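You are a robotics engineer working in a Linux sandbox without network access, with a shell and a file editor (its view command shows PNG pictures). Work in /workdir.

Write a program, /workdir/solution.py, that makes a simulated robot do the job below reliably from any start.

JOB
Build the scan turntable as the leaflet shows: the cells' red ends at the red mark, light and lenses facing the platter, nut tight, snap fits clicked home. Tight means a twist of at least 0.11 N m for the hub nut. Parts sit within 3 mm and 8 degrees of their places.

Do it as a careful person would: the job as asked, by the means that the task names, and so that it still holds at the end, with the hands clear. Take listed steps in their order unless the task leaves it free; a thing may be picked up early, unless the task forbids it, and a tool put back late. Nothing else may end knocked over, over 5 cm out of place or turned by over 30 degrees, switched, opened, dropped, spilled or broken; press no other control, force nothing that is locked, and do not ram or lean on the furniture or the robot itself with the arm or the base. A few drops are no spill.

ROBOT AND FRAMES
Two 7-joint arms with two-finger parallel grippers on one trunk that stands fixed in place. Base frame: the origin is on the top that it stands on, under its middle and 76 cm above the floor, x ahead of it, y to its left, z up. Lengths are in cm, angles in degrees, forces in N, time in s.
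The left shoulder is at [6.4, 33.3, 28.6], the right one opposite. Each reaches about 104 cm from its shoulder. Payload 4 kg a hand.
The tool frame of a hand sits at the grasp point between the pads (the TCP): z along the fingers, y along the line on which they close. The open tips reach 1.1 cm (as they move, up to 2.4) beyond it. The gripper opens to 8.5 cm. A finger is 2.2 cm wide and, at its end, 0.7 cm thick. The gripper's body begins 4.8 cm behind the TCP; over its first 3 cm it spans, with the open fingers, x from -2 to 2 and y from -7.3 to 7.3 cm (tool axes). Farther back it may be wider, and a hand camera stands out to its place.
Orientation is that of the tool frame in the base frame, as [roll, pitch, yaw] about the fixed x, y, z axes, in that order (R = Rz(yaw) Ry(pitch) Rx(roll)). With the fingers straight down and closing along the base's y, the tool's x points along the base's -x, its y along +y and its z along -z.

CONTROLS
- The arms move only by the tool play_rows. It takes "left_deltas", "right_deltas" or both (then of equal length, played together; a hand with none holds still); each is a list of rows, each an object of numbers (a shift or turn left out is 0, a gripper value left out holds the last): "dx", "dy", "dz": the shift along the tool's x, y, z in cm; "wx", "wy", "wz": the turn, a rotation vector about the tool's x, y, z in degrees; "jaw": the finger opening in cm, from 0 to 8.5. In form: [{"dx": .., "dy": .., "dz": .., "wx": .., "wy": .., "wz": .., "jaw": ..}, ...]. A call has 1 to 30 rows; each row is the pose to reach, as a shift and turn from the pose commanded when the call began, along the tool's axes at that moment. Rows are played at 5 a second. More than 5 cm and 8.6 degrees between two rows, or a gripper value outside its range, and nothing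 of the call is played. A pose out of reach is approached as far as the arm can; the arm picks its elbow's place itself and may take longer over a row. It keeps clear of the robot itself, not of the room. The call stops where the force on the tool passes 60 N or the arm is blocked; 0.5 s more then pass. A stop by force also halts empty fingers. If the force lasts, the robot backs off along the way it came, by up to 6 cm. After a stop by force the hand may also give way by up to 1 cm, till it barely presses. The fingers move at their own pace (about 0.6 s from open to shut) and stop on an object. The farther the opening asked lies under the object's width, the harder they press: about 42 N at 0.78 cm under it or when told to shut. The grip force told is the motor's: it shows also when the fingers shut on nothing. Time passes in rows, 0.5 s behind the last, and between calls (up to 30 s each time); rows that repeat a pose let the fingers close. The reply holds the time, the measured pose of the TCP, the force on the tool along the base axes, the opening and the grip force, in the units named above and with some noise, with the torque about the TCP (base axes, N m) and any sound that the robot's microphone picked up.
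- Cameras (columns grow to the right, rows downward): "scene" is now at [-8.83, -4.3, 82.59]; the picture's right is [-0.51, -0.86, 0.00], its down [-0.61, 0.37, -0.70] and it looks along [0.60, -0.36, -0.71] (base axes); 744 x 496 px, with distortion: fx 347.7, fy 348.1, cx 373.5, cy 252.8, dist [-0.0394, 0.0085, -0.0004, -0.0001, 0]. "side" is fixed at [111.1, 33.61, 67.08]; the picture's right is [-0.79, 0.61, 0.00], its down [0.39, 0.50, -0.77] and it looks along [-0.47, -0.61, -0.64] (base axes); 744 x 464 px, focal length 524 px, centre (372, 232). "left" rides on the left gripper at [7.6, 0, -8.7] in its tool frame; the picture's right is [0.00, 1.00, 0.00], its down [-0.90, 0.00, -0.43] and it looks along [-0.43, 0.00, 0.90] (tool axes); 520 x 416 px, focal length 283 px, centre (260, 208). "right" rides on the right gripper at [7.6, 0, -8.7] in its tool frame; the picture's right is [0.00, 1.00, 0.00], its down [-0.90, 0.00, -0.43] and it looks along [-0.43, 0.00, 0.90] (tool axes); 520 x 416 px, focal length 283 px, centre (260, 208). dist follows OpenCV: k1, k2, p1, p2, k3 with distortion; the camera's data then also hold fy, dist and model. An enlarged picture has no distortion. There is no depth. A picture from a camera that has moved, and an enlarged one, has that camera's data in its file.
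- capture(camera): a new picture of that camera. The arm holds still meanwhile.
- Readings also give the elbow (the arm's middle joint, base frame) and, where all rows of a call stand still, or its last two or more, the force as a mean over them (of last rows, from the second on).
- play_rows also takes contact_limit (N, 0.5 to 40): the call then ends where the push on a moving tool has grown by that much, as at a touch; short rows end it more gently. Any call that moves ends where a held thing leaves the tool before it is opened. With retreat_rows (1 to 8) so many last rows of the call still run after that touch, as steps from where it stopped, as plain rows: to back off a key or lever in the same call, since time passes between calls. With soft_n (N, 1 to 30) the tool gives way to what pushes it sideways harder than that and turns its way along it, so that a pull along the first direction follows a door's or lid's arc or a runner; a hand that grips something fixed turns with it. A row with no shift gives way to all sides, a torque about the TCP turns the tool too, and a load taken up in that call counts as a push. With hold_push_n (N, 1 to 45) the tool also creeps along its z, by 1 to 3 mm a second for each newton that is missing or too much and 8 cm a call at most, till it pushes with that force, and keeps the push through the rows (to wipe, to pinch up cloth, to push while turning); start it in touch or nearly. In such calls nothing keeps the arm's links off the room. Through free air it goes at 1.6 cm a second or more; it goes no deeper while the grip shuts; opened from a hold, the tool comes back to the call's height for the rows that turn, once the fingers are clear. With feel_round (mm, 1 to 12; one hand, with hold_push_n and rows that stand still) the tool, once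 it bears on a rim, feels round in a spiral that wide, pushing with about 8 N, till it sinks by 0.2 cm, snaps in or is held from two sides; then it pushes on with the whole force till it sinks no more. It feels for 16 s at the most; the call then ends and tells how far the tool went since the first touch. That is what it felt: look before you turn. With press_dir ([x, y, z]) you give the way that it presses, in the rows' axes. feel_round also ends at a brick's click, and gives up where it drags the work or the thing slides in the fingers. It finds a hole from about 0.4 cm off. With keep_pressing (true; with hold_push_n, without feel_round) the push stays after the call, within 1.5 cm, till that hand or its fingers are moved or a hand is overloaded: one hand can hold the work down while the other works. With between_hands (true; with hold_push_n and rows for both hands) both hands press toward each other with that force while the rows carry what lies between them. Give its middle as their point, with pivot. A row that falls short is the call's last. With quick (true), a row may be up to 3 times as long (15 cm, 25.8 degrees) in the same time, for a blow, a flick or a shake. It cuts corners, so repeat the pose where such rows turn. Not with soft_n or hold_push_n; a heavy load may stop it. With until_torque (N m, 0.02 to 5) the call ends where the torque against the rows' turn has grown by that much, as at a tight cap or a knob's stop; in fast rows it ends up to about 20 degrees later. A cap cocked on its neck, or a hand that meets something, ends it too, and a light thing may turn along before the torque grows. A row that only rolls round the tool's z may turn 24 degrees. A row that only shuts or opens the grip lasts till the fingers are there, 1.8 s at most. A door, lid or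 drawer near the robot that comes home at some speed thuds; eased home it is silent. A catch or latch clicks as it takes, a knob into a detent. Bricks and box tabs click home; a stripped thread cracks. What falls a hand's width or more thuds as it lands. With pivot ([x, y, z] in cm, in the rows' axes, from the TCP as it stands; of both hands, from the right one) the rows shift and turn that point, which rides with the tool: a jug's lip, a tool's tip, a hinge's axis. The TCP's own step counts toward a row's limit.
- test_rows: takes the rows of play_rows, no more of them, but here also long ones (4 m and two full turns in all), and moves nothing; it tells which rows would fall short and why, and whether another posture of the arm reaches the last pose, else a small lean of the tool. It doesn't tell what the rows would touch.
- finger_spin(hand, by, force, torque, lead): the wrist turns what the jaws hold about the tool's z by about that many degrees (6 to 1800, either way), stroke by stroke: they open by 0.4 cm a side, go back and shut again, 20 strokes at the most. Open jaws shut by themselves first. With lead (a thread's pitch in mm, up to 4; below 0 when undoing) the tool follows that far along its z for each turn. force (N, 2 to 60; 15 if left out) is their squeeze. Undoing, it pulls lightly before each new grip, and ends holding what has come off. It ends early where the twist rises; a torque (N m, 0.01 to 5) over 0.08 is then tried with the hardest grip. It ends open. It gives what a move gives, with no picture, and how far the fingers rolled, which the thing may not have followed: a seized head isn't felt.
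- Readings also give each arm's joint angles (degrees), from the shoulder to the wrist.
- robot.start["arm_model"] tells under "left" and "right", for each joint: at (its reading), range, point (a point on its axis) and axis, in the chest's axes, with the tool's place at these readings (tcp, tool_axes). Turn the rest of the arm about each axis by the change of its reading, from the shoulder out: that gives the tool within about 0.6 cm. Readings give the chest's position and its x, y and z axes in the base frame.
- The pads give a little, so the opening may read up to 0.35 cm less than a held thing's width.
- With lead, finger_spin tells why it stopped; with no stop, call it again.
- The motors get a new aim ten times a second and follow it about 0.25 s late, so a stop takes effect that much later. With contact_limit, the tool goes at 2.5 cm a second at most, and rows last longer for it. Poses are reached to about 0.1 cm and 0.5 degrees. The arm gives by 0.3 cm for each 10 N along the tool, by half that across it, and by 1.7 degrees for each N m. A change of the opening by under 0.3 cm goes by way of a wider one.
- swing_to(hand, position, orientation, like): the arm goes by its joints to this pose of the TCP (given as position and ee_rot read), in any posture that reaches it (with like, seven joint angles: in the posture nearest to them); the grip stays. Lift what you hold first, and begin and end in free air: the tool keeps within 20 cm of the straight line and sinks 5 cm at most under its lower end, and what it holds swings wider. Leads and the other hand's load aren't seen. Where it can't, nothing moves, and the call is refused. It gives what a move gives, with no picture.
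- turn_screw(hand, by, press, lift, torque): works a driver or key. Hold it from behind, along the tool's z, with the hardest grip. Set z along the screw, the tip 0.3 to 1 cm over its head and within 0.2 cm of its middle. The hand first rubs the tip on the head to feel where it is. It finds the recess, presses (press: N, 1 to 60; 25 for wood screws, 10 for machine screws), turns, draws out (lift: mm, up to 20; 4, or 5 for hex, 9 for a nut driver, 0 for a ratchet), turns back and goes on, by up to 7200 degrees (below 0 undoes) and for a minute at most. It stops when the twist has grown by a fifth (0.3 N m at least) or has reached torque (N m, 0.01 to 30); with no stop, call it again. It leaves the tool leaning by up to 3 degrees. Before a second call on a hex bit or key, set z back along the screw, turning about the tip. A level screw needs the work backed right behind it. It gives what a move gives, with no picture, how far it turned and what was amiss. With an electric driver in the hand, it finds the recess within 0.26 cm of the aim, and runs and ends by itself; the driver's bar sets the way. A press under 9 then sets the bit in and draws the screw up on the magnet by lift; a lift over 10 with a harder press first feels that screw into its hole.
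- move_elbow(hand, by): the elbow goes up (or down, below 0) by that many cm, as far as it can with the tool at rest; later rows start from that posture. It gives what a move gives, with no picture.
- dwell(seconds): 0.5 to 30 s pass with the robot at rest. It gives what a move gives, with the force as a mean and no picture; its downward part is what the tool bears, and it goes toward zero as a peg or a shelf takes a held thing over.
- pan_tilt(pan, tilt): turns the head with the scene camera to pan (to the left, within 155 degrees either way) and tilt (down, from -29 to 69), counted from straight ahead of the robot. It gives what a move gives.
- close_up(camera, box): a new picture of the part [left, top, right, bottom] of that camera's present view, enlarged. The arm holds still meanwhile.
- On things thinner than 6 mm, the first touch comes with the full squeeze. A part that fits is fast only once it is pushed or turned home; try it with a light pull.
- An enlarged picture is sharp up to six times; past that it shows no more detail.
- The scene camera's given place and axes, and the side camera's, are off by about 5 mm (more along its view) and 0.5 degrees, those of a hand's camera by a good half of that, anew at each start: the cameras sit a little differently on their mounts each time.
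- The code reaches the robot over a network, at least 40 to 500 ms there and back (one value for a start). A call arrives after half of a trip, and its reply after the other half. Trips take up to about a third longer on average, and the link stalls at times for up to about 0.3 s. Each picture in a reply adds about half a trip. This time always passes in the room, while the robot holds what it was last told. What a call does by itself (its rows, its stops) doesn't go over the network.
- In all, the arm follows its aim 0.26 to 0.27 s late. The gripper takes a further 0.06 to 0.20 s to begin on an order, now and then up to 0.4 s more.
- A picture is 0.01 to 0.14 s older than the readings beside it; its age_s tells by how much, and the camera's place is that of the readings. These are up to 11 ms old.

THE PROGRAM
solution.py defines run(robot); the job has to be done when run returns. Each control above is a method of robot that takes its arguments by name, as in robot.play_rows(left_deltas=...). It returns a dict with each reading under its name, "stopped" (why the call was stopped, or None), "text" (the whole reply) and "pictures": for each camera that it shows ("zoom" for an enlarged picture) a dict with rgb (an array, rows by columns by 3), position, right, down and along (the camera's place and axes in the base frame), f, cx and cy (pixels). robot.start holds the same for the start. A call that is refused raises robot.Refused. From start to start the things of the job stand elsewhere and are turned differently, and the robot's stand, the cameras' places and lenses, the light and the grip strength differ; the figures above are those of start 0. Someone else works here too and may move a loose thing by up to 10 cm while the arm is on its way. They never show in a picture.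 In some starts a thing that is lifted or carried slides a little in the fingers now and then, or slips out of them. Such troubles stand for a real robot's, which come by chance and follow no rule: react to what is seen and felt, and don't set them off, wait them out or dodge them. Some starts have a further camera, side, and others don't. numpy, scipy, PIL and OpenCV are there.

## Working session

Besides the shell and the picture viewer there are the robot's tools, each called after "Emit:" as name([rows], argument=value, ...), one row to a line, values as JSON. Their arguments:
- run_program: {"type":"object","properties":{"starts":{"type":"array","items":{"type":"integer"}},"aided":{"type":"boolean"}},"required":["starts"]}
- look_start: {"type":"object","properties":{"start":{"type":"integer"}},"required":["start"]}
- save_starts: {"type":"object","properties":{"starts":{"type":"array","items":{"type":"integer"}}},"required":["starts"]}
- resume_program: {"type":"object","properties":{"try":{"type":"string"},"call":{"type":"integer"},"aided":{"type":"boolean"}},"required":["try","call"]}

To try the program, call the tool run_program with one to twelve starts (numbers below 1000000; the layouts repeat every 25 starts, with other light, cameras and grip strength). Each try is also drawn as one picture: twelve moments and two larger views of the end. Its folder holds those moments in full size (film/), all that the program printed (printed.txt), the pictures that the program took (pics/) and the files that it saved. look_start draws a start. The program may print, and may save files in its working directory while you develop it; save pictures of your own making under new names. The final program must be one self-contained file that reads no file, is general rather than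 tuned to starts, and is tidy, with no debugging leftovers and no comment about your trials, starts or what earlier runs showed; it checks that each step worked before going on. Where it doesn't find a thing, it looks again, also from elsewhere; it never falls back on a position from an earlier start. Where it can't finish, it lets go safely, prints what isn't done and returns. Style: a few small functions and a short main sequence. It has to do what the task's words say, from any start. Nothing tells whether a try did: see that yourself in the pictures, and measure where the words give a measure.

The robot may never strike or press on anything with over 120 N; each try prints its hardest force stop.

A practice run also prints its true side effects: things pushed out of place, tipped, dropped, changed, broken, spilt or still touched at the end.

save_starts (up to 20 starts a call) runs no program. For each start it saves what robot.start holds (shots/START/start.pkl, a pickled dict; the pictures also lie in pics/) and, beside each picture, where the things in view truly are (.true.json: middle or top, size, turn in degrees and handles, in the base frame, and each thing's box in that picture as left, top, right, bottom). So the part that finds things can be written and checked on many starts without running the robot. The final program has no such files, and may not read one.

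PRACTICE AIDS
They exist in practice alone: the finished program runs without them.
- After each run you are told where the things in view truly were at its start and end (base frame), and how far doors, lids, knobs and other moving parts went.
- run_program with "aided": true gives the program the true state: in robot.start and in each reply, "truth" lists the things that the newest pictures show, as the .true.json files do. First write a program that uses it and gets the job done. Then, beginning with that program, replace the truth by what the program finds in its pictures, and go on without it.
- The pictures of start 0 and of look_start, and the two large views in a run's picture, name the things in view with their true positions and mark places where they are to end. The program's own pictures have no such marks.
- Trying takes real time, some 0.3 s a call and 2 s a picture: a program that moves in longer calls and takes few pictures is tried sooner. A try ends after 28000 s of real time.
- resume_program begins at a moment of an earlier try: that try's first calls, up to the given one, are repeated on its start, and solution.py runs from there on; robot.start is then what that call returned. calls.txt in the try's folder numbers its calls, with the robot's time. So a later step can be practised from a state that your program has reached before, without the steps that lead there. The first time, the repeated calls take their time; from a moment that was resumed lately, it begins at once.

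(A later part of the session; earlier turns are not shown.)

View /workdir/pics/m.png

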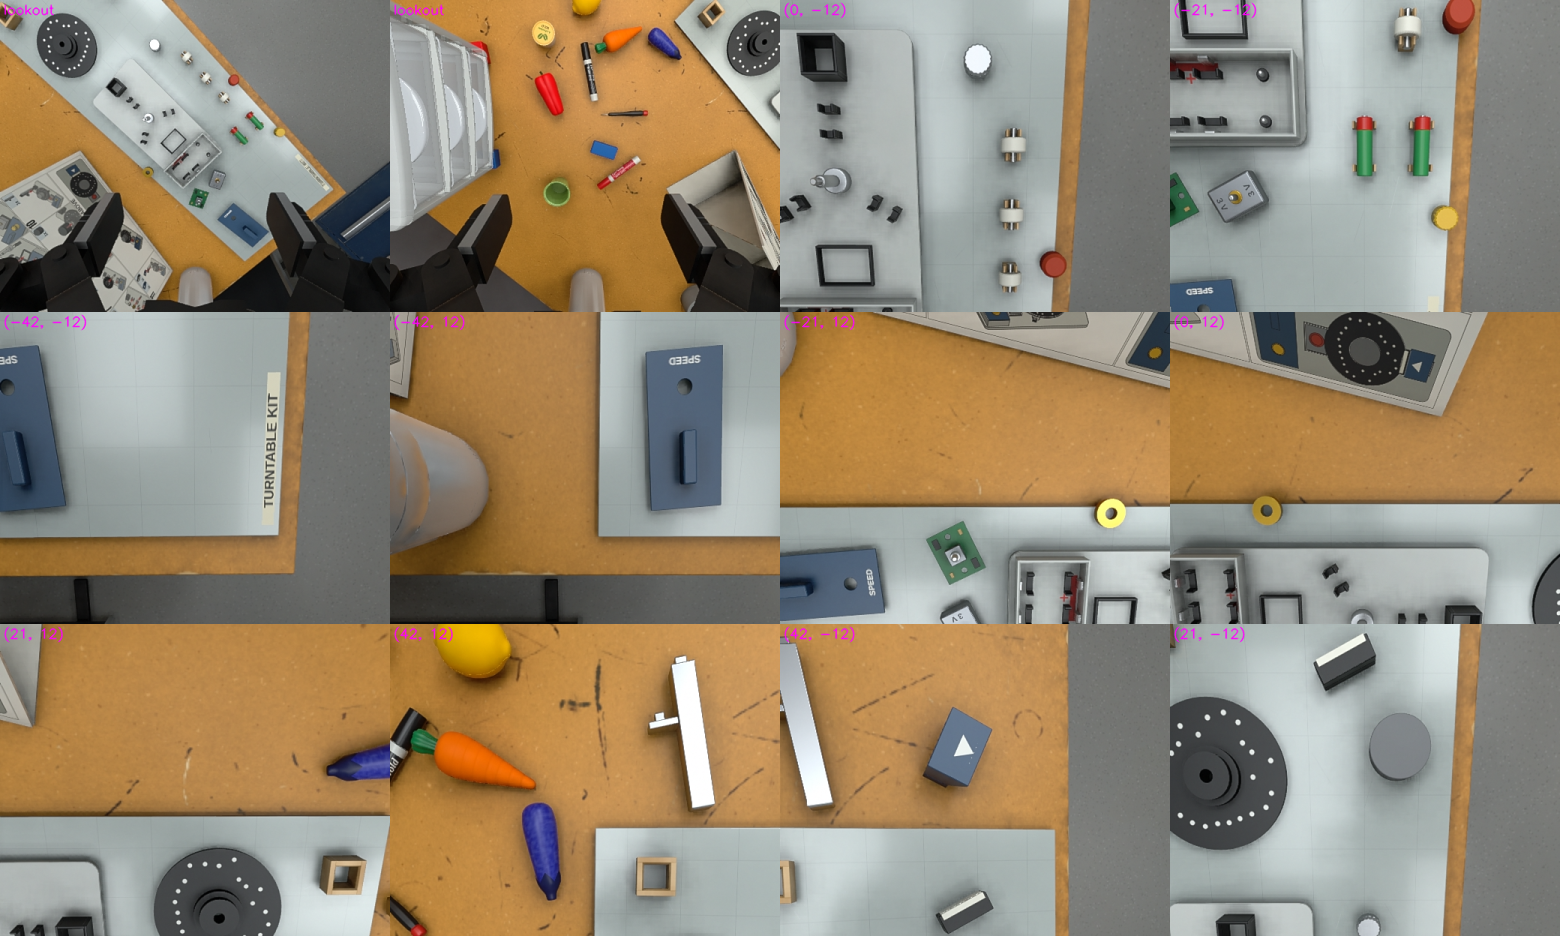

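```bash
cd /workdir && ls && cat src/a_geometry.py
```

```text
C2.pkl
__pycache__
arm0.py
basefit.pkl
basefit2.pkl
collect.py
data
dimfit.py
geo.py
lib.py
mos.py
phys1.py
phys2.py
phys3.py
pics
runs
shots
solution.py
src
start0
t1.py
t2.py
t3.py
t4.py
t5.py
tab.py
tab2.py
"""Builds the scan turntable from its loose parts, in the leaflet's order.

The hand camera finds the base and the parts by matching edge models of them. Each part is
looked at closely, gripped, seen again in the fingers, felt into its seat and checked there.
Lengths are in cm, angles in degrees, forces in N; a pose is a 4 x 4 matrix.
"""
import itertools
from dataclasses import dataclass, field

import cv2
import numpy as np
from scipy import ndimage
from scipy.spatial.transform import Rotation


class Setback(Exception):
    """A step did not work out; it may be tried anew."""


# ---------------------------------------------------------------- poses

UP = np.array([0.0, 0.0, 1.0])
DOWN = np.diag([-1.0, 1.0, -1.0, 1.0])


def norm(v):
    return np.linalg.norm(v, axis=-1)


def unit(v):
    return np.asarray(v, float) / np.maximum(norm(v), 1e-12)[..., None]


def angle(a, b):
    return np.degrees(np.arccos(np.clip((unit(a) * unit(b)).sum(-1), -1, 1)))


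def pose(place=(0, 0, 0), turn=(0, 0, 0)):
    T = np.eye(4)
    T[:3, :3] = cv2.Rodrigues(np.radians(np.array(turn, float)))[0]
    T[:3, 3] = place
    return T


def shift(x=0, y=0, z=0):
    return pose((x, y, z))


def spin(degrees):
    return pose(turn=(0, 0, degrees))


def pitch(degrees):
    return pose(turn=(0, degrees, 0))


def placed(T, place):
    """The pose T, turned as it is, at another place."""
    return pose(np.asarray(place) - T[:3, 3]) @ T


def inv(T):
    return np.linalg.inv(T)


def apply(T, points):
    return np.asarray(points, float) @ T[:3, :3].T + T[:3, 3]


def rotvec(T):
    return Rotation.from_matrix(T[:3, :3]).as_rotvec(degrees=True)


def swing(a, b):
    """The rotation vector that takes direction a to direction b the shortest way."""
    return unit(np.cross(a, b)) * angle(a, b)


def between(A, B, share):
    step = inv(A) @ B
    return A @ pose(step[:3, 3] * share, rotvec(step) * share)


def straight(A, B, step):
    """Poses along the line from A to B, a row apart."""
    way = inv(A) @ B
    count = int(np.ceil(max(norm(way[:3, 3]) / step, norm(rotvec(way)) / 8, 1e-6)))
    return [between(A, B, (i + 1) / count) for i in range(count)]


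# ---------------------------------------------------------------- shapes

class Solid:
    """A convex body between two outlines of equally many corners."""

    def __init__(self, lower, upper, colour, smooth=False):
        self.lower, self.upper = np.array(lower, float), np.array(upper, float)
        self.colour, self.smooth = colour, smooth

    def moved(self, T):
        return Solid(apply(T, self.lower), apply(T, self.upper), self.colour, self.smooth)

    def planes(self):
        """Outward normals and offsets of the sides, the bottom and the top."""
        low, up = self.lower, self.upper
        axis = unit(np.cross(low[1] - low[0], low[2] - low[1]))
        normals = np.vstack([unit(np.cross(np.roll(low, -1, 0) - low, up - low)), -axis, axis])
        return normals, (normals * np.vstack([low, low[0], up[0]])).sum(1)

    def edges(self):
        """Both ends of each edge, the normals beside it, and whether it shows as outline only."""
        low, up, count = self.lower, self.upper, len(self.lower)
        normals = self.planes()[0]
        side, (bottom, top) = normals[:count], normals[count:, None].repeat(count, 1)
        sharp = np.zeros(count, bool)
        if norm(up[0] - low[0]) < 2 * PAINT:
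            return [(up, np.roll(up, -1, 0), top, top, sharp)]
        return [(up, np.roll(up, -1, 0), top, side, sharp),
                (low, np.roll(low, -1, 0), bottom, side, sharp),
                (low, up, np.roll(side, 1, 0), side, sharp | self.smooth)]

    def surface(self, gap):
        """Points spread evenly over the faces."""
        low, up = self.lower, self.upper
        low2, up2 = np.roll(low, -1, 0), np.roll(up, -1, 0)
        a, b, c = (np.vstack(x) for x in zip((low, low2, up), (up2, up, low2),
                                             (0 * low + low.mean(0), low, low2),
                                             (0 * up + up.mean(0), up, up2)))
        area = np.cumsum(norm(np.cross(b - a, c - a)) / 2) / gap ** 2
        k = np.arange(0.5, max(area[-1], 1))
        face = np.minimum(np.searchsorted(area, k), len(a) - 1)
        u, v = np.sqrt(k * 0.7548777 % 1)[:, None], (k * 0.5698403 % 1)[:, None]
        return a[face] + u * ((b - a)[face] + v * (c - b)[face])


PAINT = 0.01


def span(extent):
    return (-extent / 2, extent / 2) if np.isscalar(extent) else extent


def rectangle(x, y, z):
    (x0, x1), (y0, y1) = span(x), span(y)
    return [(x0, y0, z), (x1, y0, z), (x1, y1, z), (x0, y1, z)]


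def box(x, y, z, colour):
    return Solid(rectangle(x, y, z[0]), rectangle(x, y, z[1]), colour)


def cylinder(diameter, z, colour, top=None, at=(0, 0), corners=24):
    a = np.arange(corners) * 2 * np.pi / corners
    low, up = (np.c_[at[0] + d / 2 * np.cos(a), at[1] + d / 2 * np.sin(a), np.full(corners, h)]
               for d, h in zip((diameter, top or diameter), z))
    return Solid(low, up, colour, smooth=True)


def painted(z):
    """The height span of a mark, or a hole's mouth, on a face at height z."""
    return z, z + PAINT


def walls(x, y, z, thick, colour):
    (x0, x1), (y0, y1) = span(x), span(y)
    return [box((x0, x0 + thick), y, z, colour), box((x1 - thick, x1), y, z, colour),
            box(x, (y0, y0 + thick), z, colour), box(x, (y1 - thick, y1), z, colour)]


def moved(solids, T):
    return [solid.moved(T) for solid in solids]


class Model:
    """A thing made of solids, as points along its edges and on its faces."""

    def __init__(self, solids, gap=0.2):
        self.solids = solids
        edges = [edge for solid in solids for edge in solid.edges()]
        a, b, left, right, smooth = (np.concatenate(x) for x in zip(*edges))
        count = np.maximum(1, np.round(norm(b - a) / gap)).astype(int)
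        edge = np.repeat(np.arange(len(a)), count)
        share = np.concatenate([(np.arange(n) + 0.5) / n for n in count])
        self.points, self.along = a[edge] + (b - a)[edge] * share[:, None], unit(b - a)[edge]
        self.length = (norm(b - a) / count)[edge]
        self.left, self.right, self.smooth = left[edge], right[edge], smooth[edge]
        faces = [solid.surface(1.5 * gap) for solid in solids]
        self.surface = np.vstack(faces)
        self.colours = np.repeat([solid.colour for solid in solids], [len(f) for f in faces])
        self.cloud = np.vstack([self.points, self.surface])
        normals, offsets = zip(*(solid.planes() for solid in solids))
        self.normals, self.offsets = np.vstack(normals), np.concatenate(offsets)
        self.first = np.cumsum([0] + [len(o) for o in offsets[:-1]])
        self.middle = (self.cloud.min(0) + self.cloud.max(0)) / 2
        self.radius = norm(self.cloud - self.middle).max()

    def hides(self, points, eye):
        """Which points lie in or behind a solid, seen from the eye."""
        start = self.normals @ eye - self.offsets + 0.004
        slope = (points - eye) @ self.normals.T
        cross = -start / np.where(abs(slope) < 1e-9, 1e-9, slope)
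        enter = np.maximum.reduceat(np.where(slope < 0, cross, -np.inf), self.first, 1)
        leave = np.minimum.reduceat(np.where(slope >= 0, cross, np.inf), self.first, 1)
        return ((enter < leave) & (enter < 1) & (leave > 0)).any(1)

    def edges_seen(self, eye, every=1):
        left, right = (((eye - self.points) * n).sum(1) > 0 for n in (self.left, self.right))
        i = np.flatnonzero(np.where(self.smooth, left ^ right, left | right))[::every]
        return i[~self.hides(self.points[i], eye)]

    def surface_seen(self, eye, most):
        i = np.arange(0, len(self.surface), 1 + len(self.surface) // (2 * most))
        return i[~self.hides(self.surface[i], eye)]
```

```bash
cd /workdir && cat collect.py geo.py arm0.py tab2.py mos.py
```

```text
import sys; sys.path.insert(0,'/workdir')
import pickle,os,re
from arm0 import *
from tab2 import base_of
def angle(a,b): return np.degrees(np.arccos(np.clip(unit(a)@unit(b),-1,1)))
def joints(A,T):
    r,az,h,*_=A.posture(T); d=np.hypot(r,h)
    bend=np.degrees(np.arccos(np.clip((d*d-UPPER_ARM**2-FOREARM**2)/(2*UPPER_ARM*FOREARM),-1,1)))
    q2=90-np.degrees(np.arctan2(h,r)+np.arccos(np.clip((d*d+UPPER_ARM**2-FOREARM**2)/(2*UPPER_ARM*d),-1,1)))
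    R=(inv(spin(az)@pose(turn=[0,q2+bend,0]))@T)[:3,:3]
    q5=np.degrees(np.arctan2(R[1,2],R[0,2])); q6=np.degrees(np.arccos(R[2,2])); q7=np.degrees(np.arctan2(-R[2,1],R[2,0]))
    return d,r,[az,q2,0,bend,q5,q6,q7]
def ok(A,T):
    d,r,q=joints(A,T); return 27<d<71 and r>15 and 12<q[5]<110 and abs(q[6])<150 and abs(q[4])<100
def look(A,B,target,dist):
    best=None
    for tilt in range(0,70,6):
        for az in (range(0,360,20) if tilt else [0]):
            D=pose(turn=tilt*np.array([np.cos(np.radians(az)),np.sin(np.radians(az)),0]))
            for k in range(4):
                C=pose(target)@D@pose(turn=rotvec(B))@spin(90*k)@DOWN@shift(z=-dist)@pose(turn=[-15,0,0])
                T=C@inv(MOUNT)
                if ok(A,T) and T[2,3]>19:
                    c=tilt+.1*abs(A.posture(T)[5]-A.posture(A.aim)[5])+.2*angle(T[:3,2],[0,0,-1])
                    if best is None or c<best[0]: best=(c,T)
def run(robot):
    s=int(re.search(r'start(\d+)',os.getcwd()).group(1)); n,o,yaw,_=base_of(s%25); B=pose([*o,2.1],[0,0,yaw])
    arms={k:Arm(robot,k) for k in('left','right')}; out=[]
    def shot(A,box,tag):
        r=robot.close_up(camera=A.side,box=box); z=r['pictures']['zoom']; z.update(tool=A.pose,side=A.side,tag=tag,truth=r.get('truth')); out.append(z)
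    for A in sorted(arms.values(),key=lambda A:-abs(A.pose[1,3])):
        T=A.pose_of([38,0,44,0,-12,180]); A.line(shift(z=max(0,38-A.pose[2,3]))@A.aim,step=4); A.swing(T)
        shot(A,[0,0,520,232],'lookout')
    A=arms['right' if yaw<90 else 'left']
    for x,y in [(0,-12),(-21,-12),(-42,-12),(-42,12),(-21,12),(0,12),(21,12),(42,12),(42,-12),(21,-12)]:
        T=look(A,B,apply(B,[x,y,-1]),36)
        if T is None: print('no look',x,y); continue
        A.travel(T,height=20); shot(A,[115,0,405,232],(x,y))
        e=np.abs(np.array(joints(A,A.pose)[2])*[1 if A.side=='right' else -1,1,1,1,1,1,1]-A.reply[A.side+'_joint angles'])
        out[-1]['joints']=(np.round(joints(A,A.pose)[2]),A.reply[A.side+'_joint angles'],A.reply['stopped'])
    pickle.dump(out,open(f'/workdir/data/survey{s}.pkl','wb'))
import numpy as np, cv2
from scipy.spatial.transform import Rotation
def unit(v): 
    v=np.asarray(v,float); return v/np.maximum(np.linalg.norm(v,axis=-1,keepdims=True),1e-12)
def pose(p=(0,0,0),turn=(0,0,0)):
    T=np.eye(4); T[:3,:3]=Rotation.from_rotvec(np.array(turn,float),degrees=True).as_matrix(); T[:3,3]=p; return T
def inv(T): return np.linalg.inv(T)
def apply(T,P): return np.asarray(P,float)@T[:3,:3].T+T[:3,3]
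def rotvec(T): return Rotation.from_matrix(T[:3,:3]).as_rotvec(degrees=True)
MOUNT=pose([7.6,0,-8.7],[0,-25.5,0])@pose(turn=[0,0,90])
class View:
    def __init__(s,pic):
        s.rgb=pic['rgb']; s.f=pic['f']; s.c=np.array([pic['cx'],pic['cy']])-.5
        T=np.eye(4); U,_,V=np.linalg.svd(np.c_[pic['right'],pic['down'],pic['along']]); T[:3,:3]=U@V; T[:3,3]=pic['position']
        s.given=T; s.T=T; s.pic=pic
        s.img=cv2.GaussianBlur(s.rgb.astype(np.float32),(0,0),.8)
    def project(s,P):
        Q=apply(inv(s.T),P); return Q[...,:2]/np.maximum(Q[...,2:],1e-3)*s.f+s.c
    def rays(s,uv):
        d=(np.asarray(uv,float)-s.c)/s.f
        return np.concatenate([d,np.ones(d.shape[:-1]+(1,))],-1)@s.T[:3,:3].T
    def at_height(s,uv,z):
        d=s.rays(uv); return s.T[:3,3]+d*((z-s.T[2,3])/d[...,2:])
    def sample(s,img,uv,border=cv2.BORDER_REPLICATE):
        return cv2.remap(img,uv.astype(np.float32),None,cv2.INTER_LINEAR,borderMode=border)
def ortho(v,T,x0,x1,y0,y1,z,res):
    X,Y=np.meshgrid(np.arange(x0,x1,1/res),np.arange(y1,y0,-1/res))
    return v.sample(v.rgb,v.project(apply(T,np.dstack([X,Y,np.full_like(X,z)]))),cv2.BORDER_CONSTANT)

class Solid:
    """A convex body between two outlines with equally many corners."""
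    def __init__(s,lower,upper,colour=None,smooth=False):
        s.lower,s.upper,s.colour,s.smooth=np.array(lower,float),np.array(upper,float),colour,smooth
    def moved(s,T): return Solid(apply(T,s.lower),apply(T,s.upper),s.colour,s.smooth)
    def planes(s):
        lo,up=s.lower,s.upper; n=len(lo)
        cap=lambda r:unit(np.cross(r-r.mean(0),np.roll(r,-1,0)-r.mean(0)).sum(0))
        N=np.vstack([unit(np.cross(np.roll(lo,-1,0)-lo,up-lo)),-cap(lo),cap(up)])
        return N,(N*np.vstack([lo,lo[0],up[0]])).sum(1)
    def edges(s):
        lo,up=s.lower,s.upper; n=len(lo); N,_=s.planes(); side=N[:n]
        bottom,top=np.tile(N[n],(n,1)),np.tile(N[n+1],(n,1))
        E=[(up,np.roll(up,-1,0),top,side,np.zeros(n))]
        if abs(np.linalg.norm(up[0]-lo[0])-.01)>1e-7:
            E+=[(lo,np.roll(lo,-1,0),bottom,side,np.zeros(n)),(lo,up,np.roll(side,1,0),side,np.full(n,s.smooth))]
        else: E=[(up,np.roll(up,-1,0),top,top,np.zeros(n))]
        return [np.concatenate(x) for x in zip(*E)]
def box(x,y,z,colour=None):
    x,y,z=[(-a/2,a/2) if np.isscalar(a) else a for a in (x,y,z)]
    ring=lambda h:[(x[0],y[0],h),(x[1],y[0],h),(x[1],y[1],h),(x[0],y[1],h)]
    return Solid(ring(z[0]),ring(z[1]),colour)
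def cyl(d,z,colour=None,top=None,at=(0,0),n=24):
    a=np.arange(n)*2*np.pi/n
    ring=lambda d,h:np.c_[at[0]+d/2*np.cos(a),at[1]+d/2*np.sin(a),np.full(n,h)]
    return Solid(ring(d,z[0]),ring(top or d,z[1]),colour,True)
def mark(z): return (z,z+.01)
def frame(x,y,z,wall,colour=None):
    x,y=[(-a/2,a/2) if np.isscalar(a) else a for a in (x,y)]
    return [box((x[0],x[0]+wall),y,z,colour),box((x[1]-wall,x[1]),y,z,colour),box(x,(y[0],y[0]+wall),z,colour),box(x,(y[1]-wall,y[1]),z,colour)]
def moved(solids,T): return [s.moved(T) for s in solids]
class Model:
    def __init__(s,solids,gap=.25,like=None):
        s.solids=solids
        a,b,n1,n2,smooth=[np.concatenate(x) for x in zip(*[o.edges() for o in solids])]
        if like is None:
            count=np.maximum(1,np.round(np.linalg.norm(b-a,axis=1)/gap)).astype(int)
            s.e=np.repeat(np.arange(len(a)),count); s.t=np.concatenate([(np.arange(c)+.5)/c for c in count])
        else: s.e,s.t=like.e,like.t
        e=s.e
        s.P=a[e]+(b-a)[e]*s.t[:,None]; s.D=unit(b-a)[e]; s.n1,s.n2,s.smooth=n1[e],n2[e],smooth[e]>0
        planes=[o.planes() for o in solids]
        s.N=np.vstack([p[0] for p in planes]); s.d=np.concatenate([p[1] for p in planes])
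        s.first=np.cumsum([0]+[len(p[1]) for p in planes[:-1]])
    def hidden(s,P,eye):
        start=s.N@eye-s.d+.004; slope=(P-eye)@s.N.T
        t=-start/np.where(abs(slope)<1e-9,1e-9,slope)
        enter=np.maximum.reduceat(np.where(slope<0,t,-np.inf),s.first,1)
        leave=np.minimum.reduceat(np.where(slope>=0,t,np.inf),s.first,1)
        return ((enter<leave)&(enter<1)&(leave>0)).any(1)
    def visible(s,eye):
        v=eye-s.P; f1=(v*s.n1).sum(1)>0; f2=(v*s.n2).sum(1)>0
        i=np.flatnonzero(np.where(s.smooth,f1^f2,f1|f2))
        return i[~s.hidden(s.P[i],eye)]
def match(view,model,T,reach,keep=None):
    """For each edge point in view: index, picture normal, the place of the nearest strong edge, strength."""
    i=model.visible(apply(inv(T),view.T[:3,3]))
    if keep is not None: i=i[keep[i]]
    uv=view.project(apply(T,model.P[i])); h,w=view.rgb.shape[:2]
    ok=(uv[:,0]>3)&(uv[:,0]<w-4)&(uv[:,1]>3)&(uv[:,1]<h-4); i,uv=i[ok],uv[ok]
    if not len(i): return i,uv,uv,np.zeros(0)
    t=unit(view.project(apply(T,model.P[i]+.02*model.D[i]))-uv); n=np.c_[-t[:,1],t[:,0]]
    scale=view.f/np.linalg.norm(T[:3,3]-view.T[:3,3]); r=max(2,reach*scale)
    s=np.arange(-int(r*1.5)-2,int(r*1.5)+3,.5 if r<8 else 1.)
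    prof=sum(view.sample(view.img,(uv+k*t)[:,None]+s[None,:,None]*n[:,None]) for k in (-1.5,0,1.5))/3
    g=np.linalg.norm(np.gradient(prof,s,axis=1),axis=2); light=prof.mean(2)+30
    peak=(g[:,1:-1]>=g[:,:-2])&(g[:,1:-1]>g[:,2:])
    j=np.argmax(peak*np.sqrt((g/light)[:,1:-1])*np.exp(-.5*(s[1:-1]/r)**2),1)+1; k=np.arange(len(j))
    a,b,c=g[k,j-1],g[k,j],g[k,j+1]
    off=s[j]+np.clip(.5*(a-c)/np.minimum(a-2*b+c,-1e-9),-.5,.5)*(s[1]-s[0])
    return i,n,uv+n*off[:,None],b/light[k,j]
def draw(view,model,T,k=1):
    im=cv2.resize(view.rgb,None,fx=k,fy=k,interpolation=cv2.INTER_CUBIC).copy()
    i=model.visible(apply(inv(T),view.T[:3,3]))
    for u,v in (view.project(apply(T,model.P[i]))+.5)*k-.5:
        if abs(u)<1e4 and abs(v)<1e4: cv2.circle(im,(int(round(u*4)),int(round(v*4))),3,(255,0,255),-1,cv2.LINE_AA,2)
    return im
import numpy as np
from scipy.spatial.transform import Rotation
from geo import *
UPPER_ARM, FOREARM, HAND = 42.1, 31.4, 31.0
REACH = 72.0
DOWN = np.diag([-1.0, 1.0, -1.0, 1.0])
def spin(a): return pose(turn=[0,0,a])
def shift(x=0,y=0,z=0): return pose([x,y,z])
def between(A,B,t):
    E=inv(A)@B; return A@pose(E[:3,3]*t,rotvec(E)*t)
def tip(opening): return float(np.interp(opening,[0,1.5,2.5,4,6,8.5],[2.39,2.43,2.40,2.23,1.88,1.08]))
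class Arm:
    def __init__(s,robot,side):
        s.robot,s.side=robot,side
        P=[[6,33 if side=='left' else -33,0],[0,0,0]]
        s.shoulder=np.add(robot.start['chest position'],[P[0][0],P[0][1],P[1][2]])
        s.read(robot.start); s.aim=s.pose
    def read(s,r):
        s.reply=r; s.pose=pose(r[s.side+'_position']); s.pose[:3,:3]=Rotation.from_euler('xyz',r[s.side+'_ee_rot'],degrees=True).as_matrix()
        s.width=r[s.side+'_gripper_width']; s.force=np.array(r.get(s.side+'_mean force',r[s.side+'_force']))
    def play(s,poses,jaw=None,**k):
        rows=[]
        for T in poses:
            E=inv(s.aim)@T; row=dict(zip(('dx','dy','dz','wx','wy','wz'),map(float,np.r_[E[:3,3],rotvec(E)])))
            if jaw is not None: row['jaw']=float(jaw)
            rows.append(row)
        far=np.linalg.norm((inv(s.aim)@poses[-1])[:3,3])>8
        s.read(s.robot.play_rows(**{s.side+'_deltas':rows},**k))
        off=np.linalg.norm(s.pose[:3,3]-poses[-1][:3,3])
        s.aim=s.pose if s.reply['stopped'] or 'hold_push_n' in k or off>.6 else between(poses[-1],s.pose,0 if np.linalg.norm(s.force)>2 else .7 if far else .3)
        return s.reply['stopped']
    def line(s,T,step=2.,**k):
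        E=inv(s.aim)@T; n=int(np.ceil(max(np.linalg.norm(E[:3,3])/step,np.linalg.norm(rotvec(E))/7,1)))
        n=min(n,30); return s.play([between(s.aim,T,(i+1)/n) for i in range(n)],**k)
    def posture(s,T):
        x,y,h=T[:3,3]-HAND*T[:3,2]-s.shoulder; az=np.degrees(np.arctan2(y,x)); L=spin(-az)@T
        lean=unit(np.cross([0,0,-1],L[:3,2]))*np.degrees(np.arccos(np.clip(-L[2,2],-1,1)))
        U=pose(turn=-lean)@L
        return np.array([np.hypot(x,y),az,h,lean[0],lean[1],np.degrees(np.arctan2(-U[0,1],U[1,1]))%360])
    def pose_of(s,q):
        r=min(q[0],np.sqrt(max((REACH+.5)**2-q[2]**2,1)))
        return pose(s.shoulder)@spin(q[1])@pose([r,0,q[2]],[q[3],q[4],0])@spin(q[5])@DOWN@shift(z=HAND)
    def travel(s,T,height=22,jaw=None):
        a,b=s.posture(s.aim),s.posture(T)
        q7=s.reply[s.side+'_joint angles'][6]*(1 if s.side=='right' else -1)
        a[5]+=360*np.round((180+q7-a[5])/360)
        up=lambda q,T:q+np.array([0,0,max(0,height-T[2,3]),0,0,0])
        W=[a,up(a,s.aim),up(b,T),b]; poses=[]
        for u,v in zip(W,W[1:]):
            d=v-u; n=int(np.ceil(max((np.linalg.norm([d[0],d[2]])+abs(np.radians(d[1]))*(max(u[0],v[0])+20)+np.radians(np.linalg.norm(d[3:5]))*HAND)/4,(abs(d[1]+d[5])+np.linalg.norm(d[3:5]))/8)))
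            poses+=[s.pose_of(u+d*(i+1)/n) for i in range(n)]
        for i in range(0,len(poses),30):
            if s.play(poses[i:i+30],jaw=jaw): print('travel stopped',s.reply['stopped']); return False
        return True
    def ok(s,T):
        q=s.posture(T); return np.hypot(q[0],q[2])<REACH and 15<q[5]<345
    def joints(s,T):
        r,az,h,lx,ly,roll=s.posture(T); d=np.hypot(r,h); k=1 if s.side=='right' else -1
        bend=np.degrees(np.arccos(np.clip((d*d-UPPER_ARM**2-FOREARM**2)/(2*UPPER_ARM*FOREARM),-1,1)))
        q2=90-np.degrees(np.arctan2(h,r)+np.arccos(np.clip((d*d+UPPER_ARM**2-FOREARM**2)/(2*UPPER_ARM*d),-1,1)))
        return [k*az,q2,0,bend,0,180-q2-bend,k*(roll-180)]
    def swing(s,T):
        s.read(s.robot.swing_to(hand=s.side,position=list(map(float,T[:3,3])),orientation=list(map(float,Rotation.from_matrix(T[:3,:3]).as_euler('xyz',degrees=True))),like=list(map(float,s.joints(T))))); s.aim=s.pose
import json,glob,pickle,collections,numpy as np
def truth(s):
    seen={}
    for f in glob.glob(f'/workdir/shots/{s}/pics/*.true.json'):
        for t in json.load(open(f))['things']:
            seen[(t['name'],tuple(t['centre']))]=t
    return list(seen.values())
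def base_of(s):
    r=[t for t in truth(s) if t['name']=='support roller']
    P=np.array([t['centre'][:2] for t in r]); yaw=r[0]['yaw']
    a=np.radians(yaw); R=np.array([[np.cos(a),-np.sin(a)],[np.sin(a),np.cos(a)]])
    return len(r),P.mean(0)-R@np.array([-3.05,-15.5]),yaw,R
if __name__=='__main__':
    T=collections.defaultdict(list)
    for s in range(25):
        n,o,yaw,R=base_of(s); d=pickle.load(open(f'shots/{s}/start.pkl','rb'))
        print(s,n,o.round(1),yaw,'L',np.round(d['left_position']),'R',np.round(d['right_position']),d['head pan, tilt'], 'shoulders in base', ((np.array([6.4,33.3])-o)@R).round(),((np.array([6.4,-33.3])-o)@R).round())
        for t in truth(s):
            q=(np.array(t['centre'][:2])-o)@R
            T[t['name']].append(f"{s}:({q[0]:.0f},{q[1]:.0f})"+(f"t{t['tilt']}" if t['tilt']>2 and t['name'][:3] not in('sup',) and 'cell' not in t['name'] else ''))
    for n,l in T.items():
        if 'roller' not in n: print(n,' '.join(l))
import numpy as np, cv2
from PIL import Image
def mosaic(ims,cols,path,scale=1.0,labels=None):
    ims=[np.ascontiguousarray(i[...,:3] if i.ndim==3 else np.dstack([i]*3)) for i in ims]
    if scale!=1: ims=[cv2.resize(i,None,fx=scale,fy=scale,interpolation=cv2.INTER_AREA if scale<1 else cv2.INTER_CUBIC) for i in ims]
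    h=max(i.shape[0] for i in ims); w=max(i.shape[1] for i in ims)
    rows=(len(ims)+cols-1)//cols
    M=np.zeros((rows*h,cols*w,3),np.uint8)
    for k,i in enumerate(ims):
        y,x=k//cols*h,k%cols*w
        M[y:y+i.shape[0],x:x+i.shape[1]]=i
        if labels: cv2.putText(M,str(labels[k]),(x+3,y+14),cv2.FONT_HERSHEY_SIMPLEX,.45,(255,0,255),1,cv2.LINE_AA)
    Image.fromarray(M).save(path)
```

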